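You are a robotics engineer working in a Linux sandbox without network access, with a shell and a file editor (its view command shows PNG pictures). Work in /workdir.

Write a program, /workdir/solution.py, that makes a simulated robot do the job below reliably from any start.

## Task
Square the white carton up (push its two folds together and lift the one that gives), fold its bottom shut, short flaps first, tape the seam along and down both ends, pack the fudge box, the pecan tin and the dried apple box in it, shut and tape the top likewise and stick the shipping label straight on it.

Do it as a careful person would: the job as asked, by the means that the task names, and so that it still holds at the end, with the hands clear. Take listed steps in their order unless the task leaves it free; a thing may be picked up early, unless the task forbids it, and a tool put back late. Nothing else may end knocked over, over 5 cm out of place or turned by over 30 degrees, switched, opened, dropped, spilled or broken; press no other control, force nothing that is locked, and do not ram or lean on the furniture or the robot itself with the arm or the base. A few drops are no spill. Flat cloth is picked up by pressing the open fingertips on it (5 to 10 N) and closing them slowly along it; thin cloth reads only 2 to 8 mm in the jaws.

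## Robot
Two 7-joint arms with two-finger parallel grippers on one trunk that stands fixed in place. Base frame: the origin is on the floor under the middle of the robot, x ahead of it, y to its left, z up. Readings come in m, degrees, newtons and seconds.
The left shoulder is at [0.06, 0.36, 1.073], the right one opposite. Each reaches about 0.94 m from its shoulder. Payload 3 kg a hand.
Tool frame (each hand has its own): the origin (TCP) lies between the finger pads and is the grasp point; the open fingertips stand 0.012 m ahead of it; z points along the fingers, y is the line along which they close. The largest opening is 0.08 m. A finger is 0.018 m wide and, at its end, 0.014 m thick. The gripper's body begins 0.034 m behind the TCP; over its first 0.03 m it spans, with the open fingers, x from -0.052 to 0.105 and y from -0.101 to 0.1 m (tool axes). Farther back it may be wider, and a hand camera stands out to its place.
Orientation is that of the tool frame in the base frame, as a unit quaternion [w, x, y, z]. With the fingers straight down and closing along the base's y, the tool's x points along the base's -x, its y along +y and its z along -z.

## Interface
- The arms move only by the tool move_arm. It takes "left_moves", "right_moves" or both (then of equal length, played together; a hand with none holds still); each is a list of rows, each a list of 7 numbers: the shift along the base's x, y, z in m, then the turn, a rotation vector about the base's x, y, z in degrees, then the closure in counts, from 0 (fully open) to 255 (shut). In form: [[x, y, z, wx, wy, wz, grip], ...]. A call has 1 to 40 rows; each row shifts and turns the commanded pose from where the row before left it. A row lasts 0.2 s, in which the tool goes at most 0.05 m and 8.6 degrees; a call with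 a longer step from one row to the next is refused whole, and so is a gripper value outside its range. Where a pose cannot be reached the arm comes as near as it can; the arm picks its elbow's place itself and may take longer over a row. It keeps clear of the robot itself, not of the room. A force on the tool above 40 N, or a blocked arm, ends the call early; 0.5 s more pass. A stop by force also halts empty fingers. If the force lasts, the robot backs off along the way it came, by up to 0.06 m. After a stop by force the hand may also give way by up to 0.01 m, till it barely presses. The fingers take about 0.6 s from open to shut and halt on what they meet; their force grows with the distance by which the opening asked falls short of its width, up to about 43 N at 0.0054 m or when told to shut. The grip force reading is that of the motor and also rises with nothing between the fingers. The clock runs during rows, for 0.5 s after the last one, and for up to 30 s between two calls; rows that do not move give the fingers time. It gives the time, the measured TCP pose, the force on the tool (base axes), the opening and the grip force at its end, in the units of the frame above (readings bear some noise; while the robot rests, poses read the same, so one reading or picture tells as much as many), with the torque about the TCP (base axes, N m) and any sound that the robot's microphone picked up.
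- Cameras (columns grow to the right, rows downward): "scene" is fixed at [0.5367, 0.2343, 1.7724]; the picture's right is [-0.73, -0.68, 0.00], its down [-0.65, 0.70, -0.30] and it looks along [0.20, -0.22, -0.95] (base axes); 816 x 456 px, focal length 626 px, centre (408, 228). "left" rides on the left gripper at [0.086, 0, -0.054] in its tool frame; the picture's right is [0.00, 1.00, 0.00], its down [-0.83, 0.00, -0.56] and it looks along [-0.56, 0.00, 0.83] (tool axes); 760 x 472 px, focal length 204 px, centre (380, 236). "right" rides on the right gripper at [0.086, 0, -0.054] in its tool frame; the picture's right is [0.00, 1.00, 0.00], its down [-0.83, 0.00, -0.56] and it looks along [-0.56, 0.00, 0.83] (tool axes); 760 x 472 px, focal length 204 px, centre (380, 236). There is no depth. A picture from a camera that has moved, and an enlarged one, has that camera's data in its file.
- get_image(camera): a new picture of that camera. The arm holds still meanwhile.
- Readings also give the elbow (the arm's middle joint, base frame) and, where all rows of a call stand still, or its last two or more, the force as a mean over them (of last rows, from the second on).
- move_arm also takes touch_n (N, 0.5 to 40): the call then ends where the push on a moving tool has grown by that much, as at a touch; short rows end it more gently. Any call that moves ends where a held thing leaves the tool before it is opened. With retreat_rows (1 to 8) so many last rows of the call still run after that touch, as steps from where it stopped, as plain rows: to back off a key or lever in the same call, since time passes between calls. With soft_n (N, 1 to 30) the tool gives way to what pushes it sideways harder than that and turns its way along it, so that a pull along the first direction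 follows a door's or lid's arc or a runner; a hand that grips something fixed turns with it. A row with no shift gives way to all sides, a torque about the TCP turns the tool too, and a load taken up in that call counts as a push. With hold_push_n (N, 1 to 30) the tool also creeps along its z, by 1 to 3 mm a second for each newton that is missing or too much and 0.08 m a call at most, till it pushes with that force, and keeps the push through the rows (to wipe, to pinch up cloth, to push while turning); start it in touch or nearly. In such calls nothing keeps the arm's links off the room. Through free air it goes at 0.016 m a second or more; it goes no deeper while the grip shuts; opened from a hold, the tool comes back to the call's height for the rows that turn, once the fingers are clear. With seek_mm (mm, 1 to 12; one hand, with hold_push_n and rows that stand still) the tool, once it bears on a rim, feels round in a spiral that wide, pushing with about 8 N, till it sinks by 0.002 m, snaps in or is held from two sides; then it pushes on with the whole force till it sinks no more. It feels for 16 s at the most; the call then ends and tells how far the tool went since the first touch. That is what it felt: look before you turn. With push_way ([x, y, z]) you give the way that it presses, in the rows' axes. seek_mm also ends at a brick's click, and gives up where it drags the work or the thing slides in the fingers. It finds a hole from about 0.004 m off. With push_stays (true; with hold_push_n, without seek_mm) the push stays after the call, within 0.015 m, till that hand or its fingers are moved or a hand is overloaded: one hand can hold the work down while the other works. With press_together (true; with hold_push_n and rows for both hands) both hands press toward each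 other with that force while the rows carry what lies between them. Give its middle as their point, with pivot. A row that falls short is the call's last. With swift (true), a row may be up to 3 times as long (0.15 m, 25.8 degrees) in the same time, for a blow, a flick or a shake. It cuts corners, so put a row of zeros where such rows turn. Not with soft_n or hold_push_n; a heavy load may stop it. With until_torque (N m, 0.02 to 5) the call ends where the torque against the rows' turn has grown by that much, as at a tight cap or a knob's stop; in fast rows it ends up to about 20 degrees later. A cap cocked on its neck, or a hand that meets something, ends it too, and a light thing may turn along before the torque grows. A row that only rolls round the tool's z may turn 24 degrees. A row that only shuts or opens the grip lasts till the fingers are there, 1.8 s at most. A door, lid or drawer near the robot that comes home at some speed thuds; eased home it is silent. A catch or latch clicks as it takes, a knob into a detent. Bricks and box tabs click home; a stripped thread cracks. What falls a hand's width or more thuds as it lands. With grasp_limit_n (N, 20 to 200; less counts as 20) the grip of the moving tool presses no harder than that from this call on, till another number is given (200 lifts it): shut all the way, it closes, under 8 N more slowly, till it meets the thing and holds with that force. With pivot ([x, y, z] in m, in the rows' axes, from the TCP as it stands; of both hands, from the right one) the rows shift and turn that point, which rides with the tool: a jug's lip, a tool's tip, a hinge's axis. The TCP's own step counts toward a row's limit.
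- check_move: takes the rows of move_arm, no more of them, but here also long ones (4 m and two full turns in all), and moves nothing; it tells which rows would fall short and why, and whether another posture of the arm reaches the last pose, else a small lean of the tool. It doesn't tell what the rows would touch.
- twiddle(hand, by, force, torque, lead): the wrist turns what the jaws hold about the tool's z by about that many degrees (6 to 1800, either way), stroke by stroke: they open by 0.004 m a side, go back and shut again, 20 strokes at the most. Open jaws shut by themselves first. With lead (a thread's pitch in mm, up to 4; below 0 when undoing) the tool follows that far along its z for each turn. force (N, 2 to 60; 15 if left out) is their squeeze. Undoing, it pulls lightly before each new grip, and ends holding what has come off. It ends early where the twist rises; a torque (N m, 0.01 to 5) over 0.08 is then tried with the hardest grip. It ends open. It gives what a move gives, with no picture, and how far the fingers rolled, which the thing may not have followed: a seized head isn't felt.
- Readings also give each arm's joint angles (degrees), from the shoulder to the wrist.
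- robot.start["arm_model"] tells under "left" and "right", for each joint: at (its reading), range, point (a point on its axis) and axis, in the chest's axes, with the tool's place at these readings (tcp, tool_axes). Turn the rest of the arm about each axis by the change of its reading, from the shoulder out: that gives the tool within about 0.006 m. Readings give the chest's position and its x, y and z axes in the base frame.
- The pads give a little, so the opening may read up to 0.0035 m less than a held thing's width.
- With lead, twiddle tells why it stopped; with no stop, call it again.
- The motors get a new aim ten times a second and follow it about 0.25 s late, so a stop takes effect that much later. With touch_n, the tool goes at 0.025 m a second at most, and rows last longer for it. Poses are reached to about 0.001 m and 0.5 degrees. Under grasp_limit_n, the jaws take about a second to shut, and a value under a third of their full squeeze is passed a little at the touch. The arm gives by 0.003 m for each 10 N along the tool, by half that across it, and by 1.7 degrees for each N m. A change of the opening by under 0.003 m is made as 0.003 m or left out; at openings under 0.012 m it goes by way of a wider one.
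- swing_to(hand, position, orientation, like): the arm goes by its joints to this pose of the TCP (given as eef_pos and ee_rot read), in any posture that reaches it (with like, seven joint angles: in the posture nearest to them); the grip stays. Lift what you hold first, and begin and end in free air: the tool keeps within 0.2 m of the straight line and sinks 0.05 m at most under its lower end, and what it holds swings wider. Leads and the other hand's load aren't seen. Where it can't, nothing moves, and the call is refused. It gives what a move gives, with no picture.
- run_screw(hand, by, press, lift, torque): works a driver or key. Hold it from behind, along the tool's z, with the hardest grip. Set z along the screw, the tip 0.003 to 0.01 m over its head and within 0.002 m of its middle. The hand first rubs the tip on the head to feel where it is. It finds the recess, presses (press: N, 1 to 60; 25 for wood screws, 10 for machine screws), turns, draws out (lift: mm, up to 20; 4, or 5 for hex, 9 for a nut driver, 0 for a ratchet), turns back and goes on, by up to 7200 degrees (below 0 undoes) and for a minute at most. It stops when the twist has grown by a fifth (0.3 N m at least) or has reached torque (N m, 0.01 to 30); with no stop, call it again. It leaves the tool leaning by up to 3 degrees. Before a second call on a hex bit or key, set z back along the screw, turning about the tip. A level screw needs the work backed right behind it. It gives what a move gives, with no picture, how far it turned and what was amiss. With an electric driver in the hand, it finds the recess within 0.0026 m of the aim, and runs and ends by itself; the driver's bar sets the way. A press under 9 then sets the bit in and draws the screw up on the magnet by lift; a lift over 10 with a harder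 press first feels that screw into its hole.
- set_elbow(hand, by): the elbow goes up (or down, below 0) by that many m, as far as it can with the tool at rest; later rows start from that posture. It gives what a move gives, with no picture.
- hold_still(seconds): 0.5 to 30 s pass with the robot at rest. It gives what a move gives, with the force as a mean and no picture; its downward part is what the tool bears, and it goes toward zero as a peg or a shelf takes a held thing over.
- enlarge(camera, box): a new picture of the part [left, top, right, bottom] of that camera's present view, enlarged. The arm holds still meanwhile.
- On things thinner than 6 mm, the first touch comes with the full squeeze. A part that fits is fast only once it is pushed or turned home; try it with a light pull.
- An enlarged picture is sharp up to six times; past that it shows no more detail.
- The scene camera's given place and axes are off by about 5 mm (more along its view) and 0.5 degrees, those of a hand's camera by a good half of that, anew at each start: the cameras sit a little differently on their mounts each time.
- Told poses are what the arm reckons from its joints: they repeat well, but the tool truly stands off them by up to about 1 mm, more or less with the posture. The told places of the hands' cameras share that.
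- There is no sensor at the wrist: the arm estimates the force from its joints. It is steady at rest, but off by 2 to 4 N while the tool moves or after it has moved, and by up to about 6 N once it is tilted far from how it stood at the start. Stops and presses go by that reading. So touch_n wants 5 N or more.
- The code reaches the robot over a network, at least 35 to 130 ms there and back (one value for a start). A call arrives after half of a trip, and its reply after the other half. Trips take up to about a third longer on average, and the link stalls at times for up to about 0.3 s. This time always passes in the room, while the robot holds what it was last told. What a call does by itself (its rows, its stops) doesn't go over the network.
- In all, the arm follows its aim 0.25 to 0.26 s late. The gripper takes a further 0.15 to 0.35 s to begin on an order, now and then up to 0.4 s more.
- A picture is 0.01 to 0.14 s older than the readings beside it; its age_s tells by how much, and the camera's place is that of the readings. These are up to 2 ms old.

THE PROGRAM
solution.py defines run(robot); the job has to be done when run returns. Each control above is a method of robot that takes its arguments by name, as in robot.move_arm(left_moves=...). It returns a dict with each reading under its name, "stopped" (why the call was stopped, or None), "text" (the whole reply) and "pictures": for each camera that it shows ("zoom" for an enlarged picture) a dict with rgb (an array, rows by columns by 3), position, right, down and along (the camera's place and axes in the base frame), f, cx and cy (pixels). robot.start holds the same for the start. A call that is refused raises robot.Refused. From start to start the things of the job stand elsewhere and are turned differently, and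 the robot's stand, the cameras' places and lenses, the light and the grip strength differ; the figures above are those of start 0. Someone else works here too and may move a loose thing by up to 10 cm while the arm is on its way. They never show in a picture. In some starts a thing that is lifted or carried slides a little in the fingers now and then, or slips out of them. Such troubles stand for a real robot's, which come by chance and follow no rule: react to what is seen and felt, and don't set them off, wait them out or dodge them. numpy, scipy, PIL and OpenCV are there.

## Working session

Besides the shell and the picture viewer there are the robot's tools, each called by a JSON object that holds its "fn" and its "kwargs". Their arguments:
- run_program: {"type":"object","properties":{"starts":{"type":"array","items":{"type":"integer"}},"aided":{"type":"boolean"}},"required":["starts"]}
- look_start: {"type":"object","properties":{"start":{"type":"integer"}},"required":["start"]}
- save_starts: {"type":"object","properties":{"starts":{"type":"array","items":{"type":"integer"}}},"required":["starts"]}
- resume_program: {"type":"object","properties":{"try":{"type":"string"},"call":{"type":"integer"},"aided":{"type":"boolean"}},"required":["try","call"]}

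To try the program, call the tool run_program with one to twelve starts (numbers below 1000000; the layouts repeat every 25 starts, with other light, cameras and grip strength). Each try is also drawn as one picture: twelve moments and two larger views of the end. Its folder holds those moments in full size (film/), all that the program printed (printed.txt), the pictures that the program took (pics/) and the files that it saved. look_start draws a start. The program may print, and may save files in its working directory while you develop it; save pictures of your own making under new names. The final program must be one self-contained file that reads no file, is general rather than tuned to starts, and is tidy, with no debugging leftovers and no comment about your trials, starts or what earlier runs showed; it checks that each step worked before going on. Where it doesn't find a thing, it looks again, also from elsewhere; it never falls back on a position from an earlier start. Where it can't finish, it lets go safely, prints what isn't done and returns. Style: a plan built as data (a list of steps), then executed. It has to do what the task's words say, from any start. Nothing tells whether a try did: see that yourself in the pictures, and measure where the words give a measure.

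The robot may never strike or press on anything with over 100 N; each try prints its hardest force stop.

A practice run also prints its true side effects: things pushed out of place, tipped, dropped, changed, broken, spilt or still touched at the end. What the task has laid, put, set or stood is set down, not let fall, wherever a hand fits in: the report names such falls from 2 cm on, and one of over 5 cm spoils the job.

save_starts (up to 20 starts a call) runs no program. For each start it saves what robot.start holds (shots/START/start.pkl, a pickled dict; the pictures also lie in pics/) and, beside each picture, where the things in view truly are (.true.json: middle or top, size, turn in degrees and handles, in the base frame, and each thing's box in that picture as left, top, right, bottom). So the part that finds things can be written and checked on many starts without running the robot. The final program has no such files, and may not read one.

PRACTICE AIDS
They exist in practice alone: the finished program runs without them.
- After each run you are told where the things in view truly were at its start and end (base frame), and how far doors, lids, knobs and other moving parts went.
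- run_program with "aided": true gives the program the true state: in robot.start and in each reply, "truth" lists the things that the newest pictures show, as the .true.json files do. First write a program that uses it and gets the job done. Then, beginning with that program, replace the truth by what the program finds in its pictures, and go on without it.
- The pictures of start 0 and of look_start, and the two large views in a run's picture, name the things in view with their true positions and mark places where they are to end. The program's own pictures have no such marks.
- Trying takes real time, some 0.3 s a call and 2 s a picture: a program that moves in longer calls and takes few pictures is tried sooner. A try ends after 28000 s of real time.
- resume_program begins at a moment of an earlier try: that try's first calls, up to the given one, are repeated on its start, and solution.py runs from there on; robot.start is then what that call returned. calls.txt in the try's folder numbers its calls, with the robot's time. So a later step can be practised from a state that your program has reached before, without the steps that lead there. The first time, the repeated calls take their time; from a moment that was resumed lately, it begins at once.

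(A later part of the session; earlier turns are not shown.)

View /workdir/v/a.png

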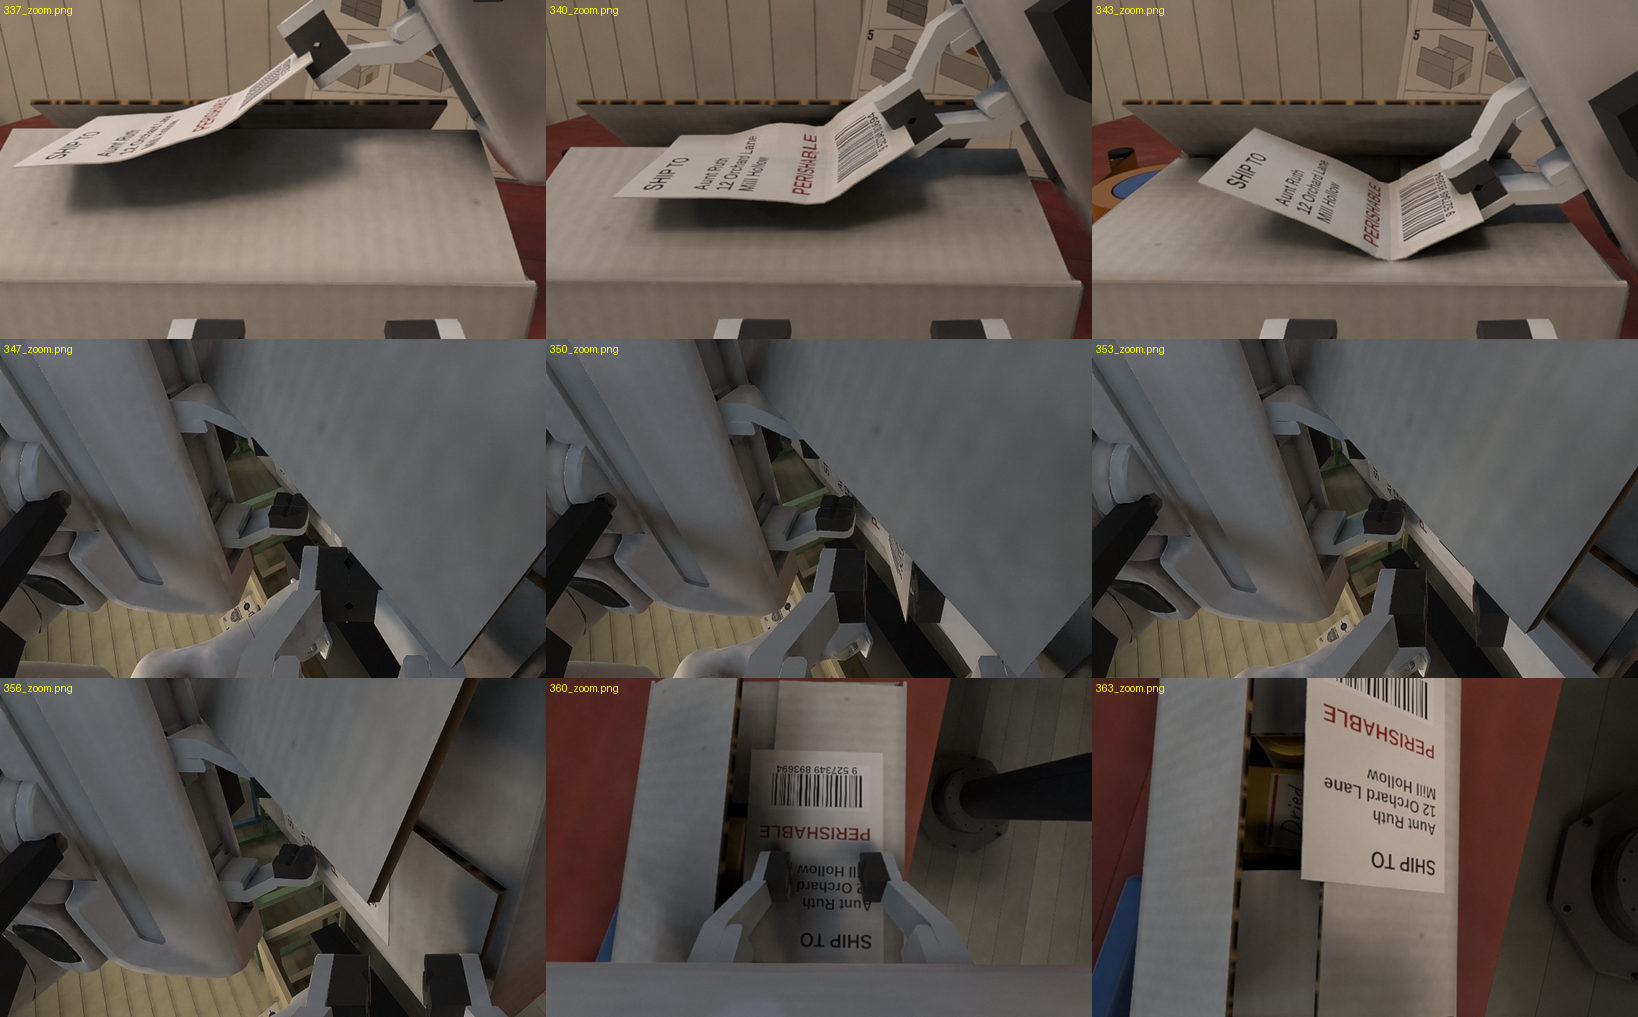

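```bash
cd /workdir && cat dev/lib.py
```

```text
import numpy as np, json, math
from scipy.spatial.transform import Rotation as Rot
np.set_printoptions(precision=4,suppress=True,linewidth=160)
X,Y,Z=np.eye(3)
TZ=0.74
def unit(v): v=np.asarray(v,float);return v/np.linalg.norm(v)
def q2R(q): return Rot.from_quat([q[1],q[2],q[3],q[0]]).as_matrix()
def R2q(R): q=Rot.from_matrix(R).as_quat();return [float(q[3]),float(q[0]),float(q[1]),float(q[2])]
def rot(axis,deg): return Rot.from_rotvec(unit(axis)*np.radians(deg)).as_matrix()
def rv(R): return Rot.from_matrix(R).as_rotvec(degrees=True)
def tool(z,cam):
    z=unit(z);x=np.asarray(cam,float);x=unit(x-z*(x@z));return np.column_stack([x,np.cross(z,x),z])
DOWN=tool(-Z,-X)
def G(w): return float(np.clip(255*(1-w/0.08),0,255))
def proj(pic,p):
    d=np.array(p)-pic['position'];z=d@pic['along']
    return pic['cx']+pic['f']*(d@pic['right'])/z,pic['cy']+pic['f']*(d@pic['down'])/z
MODEL={'left': {'at': [12.37, -9.96, 6.52, 143.21, 1.65, 46.58, 17.62], 'range': [[-164.0, 164.0], [-99.0, 99.0], [-164.0, 164.0], [6.0, 174.0], [-164.0, 164.0], [-33.0, 179.0], [-209.0, 119.0]], 'point': [[0.06, 0.36, 0.0], [0.06, 0.36, 0.0], [0.0066, 0.3717, 0.3112], [0.0835, 0.3453, 0.3254], [0.4028, 0.2408, 0.122], [0.4028, 0.2408, 0.122], [0.4869, 0.2139, 0.0152]], 'axis': [[0.0, 0.0, -1.0], [0.2142, 0.9768, 0.0], [0.1689, -0.037, -0.9849], [0.3221, 0.9465, 0.0196], [-0.6931, 0.2216, 0.6859], [0.3033, 0.9529, -0.0013], [-0.0014, 0.0019, 1.0]], 'slides': [False, False, False, False, False, False, False], 'tcp': [0.487, 0.2137, -0.0848], 'tool_axes': [[-1.0, 0.0007, -0.0014], [0.0007, 1.0, -0.0019], [0.0014, -0.0019, -1.0]]}, 'right': {'at': [9.7, -14.13, 7.4, 135.96, 2.13, 58.09, 15.73], 'range': [[-164.0, 164.0], [-99.0, 99.0], [-164.0, 164.0], [6.0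, 174.0], [-164.0, 164.0], [-33.0, 179.0], [-209.0, 119.0]], 'point': [[0.06, -0.36, 0.0], [0.06, -0.36, 0.0], [-0.016, -0.373, 0.3064], [0.0604, -0.3492, 0.3264], [0.4152, -0.2459, 0.1933], [0.4152, -0.2459, 0.1933], [0.4999, -0.222, 0.0863]], 'axis': [[0.0, 0.0, 1.0], [-0.1685, 0.9857, 0.0], [-0.2406, -0.0411, 0.9698], [-0.2902, 0.9565, -0.0314], [0.8168, 0.2304, -0.5288], [-0.2714, 0.9625, 0.0002], [-0.0003, 0.0001, -1.0]], 'slides': [False, False, False, False, False, False, False], 'tcp': [0.4998, -0.222, -0.0137], 'tool_axes': [[-1.0, -0.0003, 0.0003], [-0.0003, 1.0, 0.0001], [-0.0003, 0.0001, -1.0]]}}
class Arm:
    def __init__(s,m,chest,axes):
        A=np.array(axes,float).T;c=np.array(chest,float)
        s.at=np.radians(m['at']);s.lo,s.hi=np.radians(np.array(m['range'],float)).T
        s.pt=np.array(m['point'])@A.T+c;ax=np.array(m['axis'])@A.T;s.ax=ax/np.linalg.norm(ax,axis=1)[:,None]
        s.tcp=A@np.array(m['tcp'])+c;U,_,Vt=np.linalg.svd(A@np.array(m['tool_axes']).T);s.R=U@Vt
        s.K=np.array([[[0,-a[2],a[1]],[a[2],0,-a[0]],[-a[1],a[0],0]] for a in s.ax]);s.K2=s.K@s.K
    def fk(s,q):
        d=q-s.at;E=np.eye(3)+np.sin(d)[:,None,None]*s.K+(1-np.cos(d))[:,None,None]*s.K2
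        R=np.eye(3);t=np.zeros(3);P=np.empty((7,3));A=np.empty((7,3))
        for i in range(7):
            P[i]=R@s.pt[i]+t;A[i]=R@s.ax[i];R=R@E[i];t=P[i]-R@s.pt[i]
        return R@s.tcp+t,R@s.R,P,A
    def ik(s,p,R,q,iters=60,margin=0.03):
        q=np.array(q,float)
        for _ in range(iters):
            p1,R1,P,A=s.fk(q);e=np.r_[p-p1,0.3*np.radians(rv(R@R1.T))]
            n=np.linalg.norm(e)
            if n<3e-4: break
            J=np.vstack([np.cross(A,p1-P).T,0.3*A.T])
            if n>0.08: e=e*0.08/n
            dq=J.T@np.linalg.solve(J@J.T+4e-4*np.eye(6),e)
            stuck=((q<=s.lo+margin)&(dq<0))|((q>=s.hi-margin)&(dq>0))
            if stuck.any():
                J[:,stuck]=0;dq=J.T@np.linalg.solve(J@J.T+4e-4*np.eye(6),e)
            q=np.clip(q+dq,s.lo+margin,s.hi-margin)
        return q,n
    def follow(s,q,poses):
        worst=0
        for p,R in poses:
            q=np.array(q);q[2]*=0.9
            q,n=s.ik(p,R,q,25);worst=max(worst,n)
        return q,worst
def arc(p0,R0,p1,R1,extra,step=.04,turn=8.):
    a=np.cross(R0[:,2],R1[:,2]);ang=math.degrees(math.atan2(np.linalg.norm(a),R0[:,2]@R1[:,2]));a=unit(a) if ang>1e-3 else X
    tw=rv((rot(a,ang)@R0).T@R1)[2]
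    if extra: tw-=360*np.sign(tw)
    n=int(max(np.linalg.norm(p1-p0)/step,math.hypot(ang,tw)/turn))+1
    return [(p0+(p1-p0)*k/n,rot(a,ang*k/n)@R0@rot(Z,tw*k/n)) for k in range(1,n+1)]

class Rig:
    def __init__(s,robot,grip=(0,0)):
        s.robot=robot;s.r=robot.start;s.grip={'left':grip[0],'right':grip[1]};s.T={};s.cmd={};s.note(s.r);s.sync();s.n=0
        M=robot.start.get('arm_model') or MODEL;s.arm={h:Arm(M[h],[0,0,1.073],np.eye(3)) for h in M}
    def pose(s,h): return np.array(s.r[h+'_eef_pos']),q2R(s.r[h+'_ee_rot'])
    def sync(s):
        for h in('left','right'): s.cmd[h]=s.pose(h)
    def note(s,r):
        if 'left_eef_pos' in r: s.r=r
        s.seen=set()
        for t in r.get('truth',[]) or []: s.T[t['name']]=t;s.seen.add(t['name'])
    def F(s,h): return np.array(s.r[h+'_force'])
    def go(s,left=None,right=None,v=0.04,w=8,**kw):
        """left/right: waypoint or list of waypoints (p,R[,grip]); both lists equally long"""
        W={h:([x] if isinstance(x,tuple) else list(x)) for h,x in(('left',left),('right',right)) if x is not None}
        n=max(len(x) for x in W.values());rows={h:[] for h in W};cur={h:s.cmd[h] for h in W}
        for i in range(n):
            d={};k=1
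            for h in W:
                wp=W[h][min(i,len(W[h])-1)]
                p=cur[h][0] if wp[0] is None else np.array(wp[0],float);R=cur[h][1] if wp[1] is None else wp[1]
                if len(wp)>2: s.grip[h]=wp[2]
                d[h]=(p-cur[h][0],rv(R@cur[h][1].T));cur[h]=(p,R)
                k=max(k,math.ceil(np.linalg.norm(d[h][0])/v-1e-6),math.ceil(np.linalg.norm(d[h][1])/w-1e-6))
            for h in W: rows[h]+=[[*map(float,d[h][0]/k),*map(float,d[h][1]/k),float(s.grip[h])]]*k
        m=len(next(iter(rows.values())))
        for a in range(0,m,40):
            r=s.robot.move_arm(**{h+'_moves':rows[h][a:a+40] for h in W},**kw);s.note(r);s.n+=1
            if r['stopped']:
                print('  STOP:',r['stopped']);s.sync();return False
        s.cmd.update(cur)
        for h in W:
            e=s.pose(h)[0]-cur[h][0]
            if np.linalg.norm(e)>0.02: print('  off',h,e,rv(s.pose(h)[1]@cur[h][1].T),J(s,h),repr(r['text'].split('clock')[0]));s.cmd[h]=s.pose(h)
        if any(k in kw for k in('hold_push_n','soft_n')): s.sync()
        return True
    def route(s,h,wps):
        q=np.radians(s.r[h+'_joint angles']);p0,R0=s.cmd[h];out=[]
        for wp in wps:
            p=p0 if wp[0] is None else np.array(wp[0],float);R=R0 if wp[1] is None else wp[1];best=None
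            for extra in(0,1):
                ps=arc(p0,R0,p,R,extra);q1,e=s.arm[h].follow(q,ps)
                c=e*1000+extra*2+max(0,abs(math.degrees(q1[6])+45)-150)*.3+abs(math.degrees(q1[2]))*.03
                if best is None or c<best[0]: best=(c,ps,q1,e)
                if c<2: break
            if best[3]>.003: print('  route doubtful',h,p,round(best[3],3),np.degrees(best[2]).round())
            out+=[x+tuple(wp[2:]) for x in best[1]];q=best[2];p0,R0=p,R
        return out
    def fly(s,left=None,right=None):
        W={h:s.route(h,[x] if isinstance(x,tuple) else x) for h,x in(('left',left),('right',right)) if x is not None}
        return s.go(**W,v=.049,w=8.5)
    def swing(s,h,p,R,like=None):
        kw={} if like is None else {'like':list(map(float,like))}
        r=s.robot.swing_to(hand=h,position=list(map(float,p)),orientation=R2q(R),**kw);s.note(r);s.cmd[h]=(np.array(p),R)
    def wait(s,t): s.note(s.robot.hold_still(seconds=t))
    def pic(s,cam): r=s.robot.get_image(camera=cam);s.note(r);return r['pictures'][cam]
    def zoom(s,p,half=0.25,cam='scene'):
        pic=s.robot.start['pictures'].get(cam) if cam=='scene' and 'scene' in s.robot.start['pictures'] else None
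        if pic is None:
            pic=getattr(s,'sc',None) if cam=='scene' else None
            if pic is None:
                pic=s.pic(cam)
                if cam=='scene': s.sc=pic
        u,v=proj(pic,p);w=pic['f']*half/((np.array(p)-pic['position'])@pic['along']);H,Wd=pic['rgb'].shape[:2];h=w*H/Wd
        w=min(w,Wd/2);h=min(h,H/2);u=np.clip(u,w,Wd-w);v=np.clip(v,h,H-h)
        r=s.robot.enlarge(camera=cam,box=[int(u-w),int(v-h),int(u+w),int(v+h)]);s.note(r);return r['pictures']['zoom']
    def show(s,tag=''):
        a=' '.join(f"{n[13:].replace('bottom','B').replace('top','T').replace(' flap','').replace(' ','')}={t['now']:.0f}" for n,t in sorted(s.T.items()) if 'now' in t and n in s.seen)
        c=s.T.get('white carton inside') if 'white carton inside' in s.seen else None
        print(f"[{s.r['clock']:.0f}s] {tag}: {a} | in {c and (c['top'],c['yaw'])} | FL {s.F('left')} FR {s.F('right')}")
import builtins,sys
_log=open('log.txt','w')
def print(*a,**k): builtins.print(*a,file=_log,flush=True)
def run(robot):
    try: main(robot)
    except Exception:
        import traceback;print(traceback.format_exc());builtins.print('EXC')
def wall(g):
    t=g.T
    for n,f in(('white carton left wall',0),('white carton right wall',0),('white carton back wall',1)):
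        if n in g.seen: return round(180-t[n]['now'] if f else t[n]['now'],1)
def frame0(g):
    t=g.T['white carton inside'];a=np.radians(t['yaw']);u=-np.array([np.cos(a),np.sin(a),0]);v=np.cross(u,Z)
    C=np.array(t['top'])+v*0.044;C[2]=TZ
    return u,v,lambda a,b,c:C+a*u+b*v+c*Z
def cs(d): return math.cos(math.radians(d))
def sn(d): return math.sin(math.radians(d))
def J(g,h): return np.array(g.r[h+'_joint angles'])
def gun_tool(a,c,s=45):   # tool orientation for gun axes a, c
    return tool(a*sn(s)-c*cs(s),a*cs(s)+c*sn(s))
CAMP=np.array([.086,0,-.054]);CAMA=unit([-.5625,0,.8268])
def view(eye,at,up=Z):
    al=unit(np.array(at)-np.array(eye));xx=unit(np.array(up)-al*(np.array(up)@al))
    z=al*CAMA[2]+xx*(-CAMA[0]);R=tool(z,xx);return (np.array(eye)-R@CAMP,R)
```

```bash
cd /workdir && cat dev/st.py
```

```text
def tipx(p,s,t,u,rho=0,e=None,w=.03):
    """hand on side s (+1 left,-1 right) leaning out by t; tip edge e at p"""
    R=rot(u,rho)@tool(-Z*cs(t)-s*u*sn(t),-s*u);return (p-R@np.array([.009 if e is None else e,0,.012]),R,G(w))
def dump(g,names=None):
    for n,t in sorted(g.T.items()):
        if n in g.seen and 'carton' in n and(names is None or any(k in n for k in names)): print('   ',n[13:],t.get('centre',t.get('top')),t.get('now'),t.get('axis',t.get('yaw')),t.get('pivot',''))
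def turn(g,c,u,h0,h1,off,c1=None,t=65,r0=-55,w=.036):
    """c: centre on the table; half extents: h0 up now, h1 along v now; off=(v,z) of the grip from the centre"""
    v=np.cross(u,Z);c1=c if c1 is None else c1
    def at(rho,d,lift=0):
        cc=c+(c1-c)*rho/90+Z*(h1*sn(rho)+h0*cs(rho)+lift);o=rot(u,rho)@(v*off[0]+Z*off[1])
        return [tipx(cc+o+s*u*(.1135-d),s,t,u,rho+r0,w=w) for s in(1,-1)]
    return at
def both(g,ps,**kw): return g.go(left=[p[0] for p in ps],right=[p[1] for p in ps],**kw)
def press(p,n,R,w,f=0):
    """pose in which the finger tips (f=0 both, +-1 one) touch the plane through p with outward normal n"""
    ys=[sg*(w/2+k) for sg in((1,-1) if f==0 else (f,)) for k in(0,.014)]
    c=np.array([[x,y,.0115] for x in(-.009,.009) for y in ys])@R.T;m=c.mean(0)
    return (p-m+n*(m@n-(c@n).min()),R,G(w))
def lean(s,t,u,rho=0): return rot(u,rho)@tool(-Z*cs(t)-s*u*sn(t),Z*sn(t)-s*u*cs(t))
def box(g):
    l,r=[np.array(g.T[f'white carton {n} wall']['centre']) for n in('left','right')]
    u=l-r;u[2]=0;u=unit(u);u*=np.sign(u[1]);C=(l+r)/2;C[2]=TZ;v=np.cross(u,Z)
    return u,v,lambda a,b,c:C+a*u+b*v+c*Z
def where(g):
    u,v,P=box(g);print('      at',P(0,0,0)[:2],round(math.degrees(math.atan2(-u[0],u[1])),1))
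def edge(p,R,e,w,f=0):
    """pose with the tip's edge x=e of finger f (0: between both) at p"""
    return (p-R@np.array([e,f*(w/2+.007),.0115]),R,G(w))
def short(g,H,pre=58):
    u,v,P=box(g)
    def sf(s,a,back=0,r=.036,t=70,w=.05):
        d=Z*cs(a)-s*u*sn(a);n=s*u*cs(a)+Z*sn(a);R=lean(s,t,u)
        p,_,k=edge(P(s*.11,0,H-.003)+d*r+n*(.0035+back),R,-.009,w)
        return (p+n*max(0,-.018*(R[:,0]@n)),R,k)
    both(g,[[tipx(P(s*.15,0,H+.03),s,70,u) for s in(1,-1)],[sf(1,pre,.015),sf(-1,0,.012)]],v=.03)
    if pre: g.go(left=[sf(1,b) for b in np.linspace(pre,105,6)]+[sf(1,105,-.007)],v=.006);g.show('left down');where(g)
    A=np.linspace(0,105,15)
    g.go(left=None if pre else [sf(1,b) for b in A],right=[sf(-1,b) for b in A]+[sf(-1,105,-.006)],v=.006);g.show('right down');where(g)
    u,v,P=box(g)
    Rb=rot(u,18)@tool(-Z,-v)
    g.go(left=[sf(1,b,.004) for b in(90,60)]+[tipx(P(.13,0,H+.09),1,50,u)],v=.02)
    at=lambda a,z:edge(P(a,.005,H+z),Rb,-.009,.08)
    g.fly(left=[at(.07,.1),at(.02,.06)]);print(J(g,'left'))
    g.go(left=[at(.016,.04),at(.004,.015),at(0,-.004)],v=.008);g.show('left holds');where(g);g.zoom(P(0,0,H),.25)
    u,v,P=box(g)
    g.go(right=[sf(-1,90,.01),tipx(P(-.15,-.02,H+.045),-1,75,u,w=.05)],v=.02)
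def long(g,H):
    u,v,P=box(g)
    def pin(s,a,w,out=0,r=.058):
        Q=rot(u,-s*a);R=Q@lean(s,85,u)
        return (P(s*(.096+out),s*.075,H+.0005)+Q@(Z*r+s*v*.00175),R,G(w))
    g.go(right=[pin(-1,0,.05,.05),pin(-1,0,.05)],v=.02);g.go(right=pin(-1,0,0));g.show('near pinched');print(g.r['right_gripper_width'],g.r['right_grasp_force'],J(g,'right'));where(g)
    g.go(right=[pin(-1,a,0) for a in range(5,41,5)],v=.01,w=5);g.show('near 40');where(g);g.zoom(P(0,0,H),.25)
    p,R=g.cmd['left']
    g.go(left=[(p-R[:,2]*.11,R,G(.05))],v=.03);g.show('left up')
    g.go(right=[pin(-1,a,0) for a in range(45,76,5)],v=.01,w=5);g.show('near 75');where(g)
    u,v,P=box(g)
    g.fly(left=[tipx(P(.17,.05,H+.13),1,60,u,w=.05),pin(1,0,.05,.05)]);g.go(left=pin(1,0,.05),v=.02);g.go(left=pin(1,0,0));g.show('far pinched');print(g.r['left_gripper_width'],J(g,'left'));where(g)
    g.go(left=[pin(1,a,0) for a in range(5,76,5)],v=.01,w=5);g.show('far 75');where(g);g.zoom(P(0,0,H),.25)
    both(g,[[pin(s,a,0) for s in(1,-1)] for a in(65,55,42)],v=.015)
    both(g,[[pin(s,42,.03) for s in(1,-1)]]);both(g,[[pin(s,42,.03,.05) for s in(1,-1)]],v=.015);g.show('free');where(g)
def hold(g,H,s=-1,a=.085,t=55):
    h='left' if s>0 else 'right';u,v,P=box(g);R=lean(s,t,u);r=.066
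    at=lambda z,w,o=0:edge(P(s*(a+o),0,H+z),R,-.009,w)
    g.go(**{h:[at(.09,.08,.05),at(.075,.08)]},v=.03);g.go(**{h:at(.056,.08)},v=.008)
    A=list(range(38,91,4))
    g.go(**{h:[at(r*cs(b)+.0035*sn(b),2*(.075-r*sn(min(90,b+6))+.0035*cs(b+6))) for b in A]+[at(-.001,.018)]},v=.003);g.show('holds');where(g)
ROLL=np.array([.235,-.034,0])
def take_gun(g,s=35,a0=.035):
    g.fly(left=(np.array([.5,.52,1.1]),DOWN));g.pic('left');t=g.T['blue tape gun'];print(t)
    a=rot(Z,t['yaw'])@X;H=np.array(t['handles'][0])+a*a0-Z*.002;R=gun_tool(a,Z,s)
    g.fly(left=[(H+Z*.2-a*.05,tool(-Z,a),0),(H-R[:,2]*.1,R)]);print(J(g,'left'))
    g.go(left=(H,R),v=.02);g.go(left=(None,None,255));g.wait(.5);print(g.r['left_gripper_width'],g.r['left_grasp_force'])
    g.go(left=(H+Z*.3,R),v=.03);g.pic('left');print(g.T['blue tape gun'],H+Z*.3)
def gunp(p,T,lam,s=35,a0=.035):
    a=-Z*cs(lam)-T*sn(lam);b=-T*cs(lam)+Z*sn(lam);c=np.cross(a,b)
    return (p-a*(ROLL[0]-a0)-b*ROLL[1]-c*.002,gun_tool(a,c,s))
TIPS=np.array([[x,y*k,z] for x in(-.009,.009) for k in(1,-1) for y,z in((.014,.0115),(.014,-.008))])
def spin(g,H,C,yaw):
    RL=lean(1,25,Y);RR=rot(Z,-30)@lean(-1,35,Y)
    def at(a,half,off,back=0,up=0):
        o=[]
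        for s,R in((1,RL),(-1,RR)):
            n=s*rot(Z,a)@X;t=np.cross(Z,n);T=TIPS@R.T;m=T.mean(0)
            o.append((C+n*(half+back-(T@n).min())+t*(off-m@t)+Z*(H-.022+up-T[:,2].min()),R,255))
        return o
    for half,off in((.0785,.085),(.1135,.052)):
        p=at(yaw,half,off,.015,.06);g.fly(left=p[0],right=p[1]);print(J(g,'left'),J(g,'right'))
        both(g,[at(yaw,half,off,.015)],v=.02)
        both(g,[at(yaw+a,half,off) for a in range(0,91,5)],v=.012);print(J(g,'left'),J(g,'right'),g.F('left'),g.F('right'))
        both(g,[at(yaw+90,half,off,.012),at(yaw+90,half,off,.015,.06)],v=.02);g.pic('scene');g.show('spun');where(g)
def grip_end(p,s,u,r,t,w):
    R=rot(u,r)@lean(s,t,u);e=.009*np.sign(90-t);x0=rot(u,r)@Z
    return (p+x0*e-R@np.array([e,0,.0115]),R,G(w))
def flip(g,H,C1):
    u,v,P=box(g);w=.05;C0=P(0,0,0)
    def at(rho,d,z): 
        c=C0+(C1-C0)*rho/180
        return [grip_end(c+Z*z+s*u*(.1135-d),s,u,rho-180,90+25*cs(rho),w) for s in(1,-1)]
    z0=.098;z1=H+.0035-z0
    p=at(180,-.06,.22);g.fly(left=p[0],right=p[1])
    both(g,[at(r,-.06,.22) for r in range(172,-1,-8)]+[at(0,-.02,z0)],v=.03,w=8.5);print(J(g,'left'),J(g,'right'))
    both(g,[at(0,0,z0),at(0,.006,z0)],v=.004);g.show('squeezed');g.zoom(P(0,0,.1),.3)
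    for z in(.103,.108,.115,.125,.14,.155,.17):
        both(g,[at(0,.006,z)],v=.005);print(z,g.T['white carton inside']['top'],g.F('left'),g.F('right'),g.pose('left')[0],repr(g.r['text'].split('clock')[0]))
    if g.T['white carton inside']['top'][2]<.96: return
    both(g,[at(r,.006,.17+.03*sn(r)) for r in range(6,91,6)],v=.02,w=7);g.show('half');g.zoom(P(0,0,.1),.3);print(J(g,'left'),J(g,'right'))
    both(g,[at(r,.006,.17+.03*sn(r)) for r in range(96,181,6)]+[at(180,.006,z1+.015)],v=.02,w=7);g.show('over');dump(g,['wall'])
    both(g,[at(180,.006,z1)],v=.004);g.show('down');dump(g,['wall'])
    both(g,[at(180,-.003,z1)],v=.004);both(g,[at(180,-.04,z1+.05)],v=.02);g.show('released');where(g);g.zoom(P(0,0,.1),.3);dump(g)
def lay_down(g):
    u,v,P=box(g);w=.02
    def at(rho,d,lift=0):
        c=P(0,0,.0785*sn(rho)+.09*cs(rho)+lift)+rot(u,rho)@(-v*.05+Z*.06)
        return [grip_end(c+s*u*(.1135-d),s,u,rho-60,81,w) for s in(1,-1)]
    p=at(0,-.03,.05);g.fly(left=p[0],right=p[1]);both(g,[at(0,-.012)],v=.03);both(g,[at(0,.007)],v=.004)
    both(g,[at(0,.007,.008)]+[at(r,.007,.008) for r in range(6,91,6)],v=.012,w=6);g.show('laid');dump(g,['wall']);print(J(g,'left'),J(g,'right'))
    both(g,[at(90,.007,.001),at(90,-.003,.001)],v=.004);both(g,[at(90,-.03,.0),at(90,-.04,.1)],v=.03);g.pic('scene');g.show('released');dump(g,['wall'])
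def stand_up(g,top=.1795):
    u,v,P=box(g);C=P(0,-.0357,0)
    def at(rho,w,out=0,dz=0):
        Q=rot(u,rho-90);R=Q@lean(1,40,u)
        return (C+Z*(.0785*cs(rho)+top/2*sn(rho)+dz)+Q@(u*.06+v*.0768+Z*(top/2-.011))-R[:,2]*out,R,G(w))
    g.fly(left=[at(0,.04,.06,.08),at(0,.04,.04)]);print(J(g,'left'));g.go(left=at(0,.04),v=.02);g.go(left=at(0,0));print(g.r['left_gripper_width']);g.zoom(P(0,0,.1),.3)
    g.go(left=[at(r,0,0,.004) for r in range(0,46,5)],v=.015,w=5);g.show('45');dump(g,['wall']);print(J(g,'left'))
    g.go(left=[at(r,0,0,.004) for r in range(50,91,5)]+[at(90,0,0,.001)],v=.015,w=5);g.show('90');dump(g,['wall']);print(J(g,'left'))
    g.go(left=at(90,.03,0,.001));g.go(left=at(90,.03,.06));g.zoom(P(0,0,.1),.3);g.show('up');dump(g)
def short_out(g,H,top=120):
    u,v,P=box(g)
    def at(a,back=0,r=.058):
        return [edge(P(s*.11,0,H-.005)+(Z*cs(a)+s*u*sn(a))*r+(Z*sn(a)-s*u*cs(a))*(back+.006*cs(min(90,a*3))),lean(s,20,u),-.009,.04) for s in(1,-1)]
    p=at(0,.015,.11);g.fly(left=p[0],right=p[1]);both(g,[at(0,.012)],v=.02);last=0
    for a in(30,60,90,105,top):
        both(g,[at(b) for b in range(last,a+1,5)],v=.008);last=a;g.show(f'out {a}')
    both(g,[at(b) for b in range(top,50,-15)]+[at(50,.06)],v=.02);g.zoom(P(0,0,.1),.3);g.show('free');where(g)
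def long_out(g,H):
    u,v,P=box(g)
    def pin(s,a,w,out=0,up=0,r=.058):
        Q=rot(u,-s*a);R=Q@lean(s,70,u)
        return (P(s*(.096+out),s*.075,H+.0005+up)+Q@(Z*r+s*v*.00175),R,G(w))
    both(g,[[pin(s,0,.04,o,z) for s in(1,-1)] for o,z in((.04,.07),(.03,.03),(0,0))],v=.02);both(g,[[pin(s,0,0) for s in(1,-1)]]);g.show('pinched')
    for A in(range(-5,-41,-5),range(-45,-76,-5)):
        both(g,[[pin(s,a,0) for s in(1,-1)] for a in A],v=.01,w=5);g.show('out');print(J(g,'left'),J(g,'right'))
    both(g,[[pin(s,a,0) for s in(1,-1)] for a in(-65,-55,-42)],v=.015)
    both(g,[[pin(s,-42,.03) for s in(1,-1)]]);both(g,[[pin(s,-42,.03,o,z) for s in(1,-1)] for o,z in((.04,.01),(.06,.1))],v=.02);g.zoom(P(0,0,.1),.3);g.show('free');where(g)
def pack(g,name,width,height,au,z_floor,off):
    t=g.T[name];c=np.array(t['centre']);u,v,P=box(g);ph=28
    d=rot(Z,t['yaw']+(90 if 'apple' in name else 0))@X;d=d*np.sign(d[0])
    if 'tin' in name: d=v
    RR=lambda d:tool(-Z*cs(ph)+d*sn(ph),d);R=RR(d);zt=height-.006;p=c+d*off;p[2]=TZ+zt
    g.fly(right=[(p+Z*.22,R,0),(p+Z*.06,R,0)]);print(J(g,'right'));g.go(right=(p,R),v=.02);g.go(right=(p,R,255),grasp_limit_n=20);g.wait(.5);print(name,g.r['right_gripper_width'],g.r['right_grasp_force'],g.F('right'))
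    R1=RR(v);g.fly(right=[(p+Z*.22,R),(P(au,.008,.25),R1)]);print(J(g,'right'),g.F('right'));z=z_floor+zt
    g.go(right=[(P(au,.01,z+.05),R1),(P(au,.017,z+.02),R1)],v=.015);g.show('low');g.zoom(P(0,0,.1),.25)
    g.go(right=(P(au,.017,z+.001),R1),v=.005);g.show('set');print(g.T[name],J(g,'right'))
    g.go(right=(None,None,G(width+.012)));g.go(right=[(P(au,.017,z+.02),R1),(P(au,.01,z+.05),R1),(P(au,0,.25),R1)],v=.02);g.pic('right');g.show('out');print(g.T[name])
def short_in(g,H,a0):
    u,v,P=box(g)
    def sf(s,a,back=0,t=70,w=.05):
        r=np.interp(a,[-65,0],[.056,.036]);d=Z*cs(a)-s*u*sn(a);n=s*u*cs(a)+Z*sn(a);R=lean(s,t,u)
        p,_,k=edge(P(s*.11,0,H-.003)+d*r+n*(.0035+back),R,-.009,w)
        return (p+n*max(0,-.018*(R[:,0]@n)),R,k)
    p=[sf(s,a0,.008) for s in(1,-1)];g.fly(left=(p[0][0]+u*.03+Z*.1,)+p[0][1:],right=(p[1][0]-u*.03+Z*.1,)+p[1][1:])
    both(g,[[(q[0]+s*u*.03+Z*.01,)+q[1:] for s,q in zip((1,-1),p)],p],v=.03)
    both(g,[[sf(s,b) for s in(1,-1)] for b in np.linspace(a0,105,24)]+[[sf(s,105,-.006) for s in(1,-1)]],v=.008);g.show('both down');where(g)
    u,v,P=box(g);Rb=rot(u,18)@tool(-Z,-v)
    g.go(left=[sf(1,b,.004) for b in(90,60)]+[tipx(P(.13,0,H+.09),1,50,u)],v=.02)
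    at=lambda a,z:edge(P(a,.005,H+z),Rb,-.009,.08)
    g.fly(left=[at(.07,.1),at(.02,.06)]);print(J(g,'left'))
    g.go(left=[at(.016,.04),at(.004,.015),at(0,-.004)],v=.008);g.show('left holds');where(g)
    g.go(right=[sf(-1,90,.01),tipx(P(-.15,-.02,H+.045),-1,75,u,w=.05)],v=.02)
def long_in(g,H,an,af,t=72):
    u,v,P=box(g)
    def pin(s,a,w,out=0,r=.058):
        Q=rot(u,-s*a);R=Q@lean(s,t,u)
        return (P(s*(.096+out),s*.075,H+.0005)+Q@(Z*r+s*v*.00175),R,G(w))
    g.go(right=[pin(-1,an,.05,.05),pin(-1,an,.05)],v=.02);g.go(right=pin(-1,an,0),grasp_limit_n=200);g.show('near pinched')
    g.go(right=[pin(-1,a,0) for a in np.linspace(an,40,15)],v=.01,w=5);g.show('near 40');where(g)
    p,R=g.cmd['left'];g.go(left=[(p-R[:,2]*.11,R,G(.05))],v=.03)
    g.go(right=[pin(-1,a,0) for a in range(45,76,5)],v=.01,w=5);g.show('near 75');where(g);print(J(g,'right'))
    u,v,P=box(g)
    g.fly(left=[tipx(P(.17,.05,H+.13),1,60,u,w=.05),pin(1,af,.05,.05)]);g.go(left=pin(1,af,.05),v=.02);g.go(left=pin(1,af,0));print(g.r['left_gripper_width'],J(g,'left'))
    g.go(left=[pin(1,a,0) for a in np.linspace(af,78,22)],v=.01,w=5);g.show('far 75');where(g);g.zoom(P(0,0,H),.25)
    both(g,[[pin(s,a,0) for s in(1,-1)] for a in(65,55,42)],v=.015)
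    both(g,[[pin(s,42,.03) for s in(1,-1)]]);both(g,[[pin(s,42,.03,.05) for s in(1,-1)]],v=.015);g.show('free');where(g)
S,A0,C0=30,.028,.006
def gp2(p,T,lam):
    a=-Z*cs(lam)-T*sn(lam);b=-T*cs(lam)+Z*sn(lam);c=np.cross(a,b)
    return (p-a*(ROLL[0]-A0)-b*ROLL[1]+c*C0,gun_tool(a,c,S))
def strip(g,H):
    u,v,P=box(g);gp=lambda a,z,lam:gp2(P(a,0,H+z),u,lam)
    g.swing('left',*gp(.2,.12,40),like=[-60,-50,75,110,70,30,0]);print(J(g,'left'))
    g.go(left=[gp(-.008,.06,38),gp(-.008,.03,38)]);print(J(g,'left'),g.F('right'))
    def sh(t): print(t,(g.F('left')-F0).round(1),np.round(np.array(g.r['left_wrist_torque'])-T0,2),g.F('right'),repr(g.r['text'].split('clock')[0]))
    g.go(left=gp(-.008,.025,38),v=.002);F0=g.F('left');T0=np.array(g.r['left_wrist_torque']);z=.025
    while z>.003:
        z-=.002;g.go(left=gp(-.008,z,38),v=.002);sh(f'z {z:.3f}')
        if (g.F('left')-F0)[2]>6.5: break
    g.go(left=[gp(.07,z,38),gp(.106,z,50)],v=.006,w=4);sh('edge');where(g)
    g.go(left=[gp(.110+.012*sn(k),z*cs(k),50+k*15/90) for k in range(0,91,15)],v=.004,w=4);sh('corner');where(g)
    g.go(left=gp(.121,-.015,65),v=.004);sh('wall 15');where(g)
    g.go(left=gp(.121,-.045,65),v=.005);sh('wall 45');where(g);print(J(g,'left'))
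    for lam in(50,42,35,28):
        o=max(0,.0288*sn(47-lam));g.go(left=gp(.121+o*.7,-.045,lam),v=.01,w=3);sh(f'lam {lam}')
    g.go(left=gp(.17,-.045,28),v=.008);sh('away');g.go(left=gp(.25,.08,30),v=.03);where(g);print(J(g,'left'))
```

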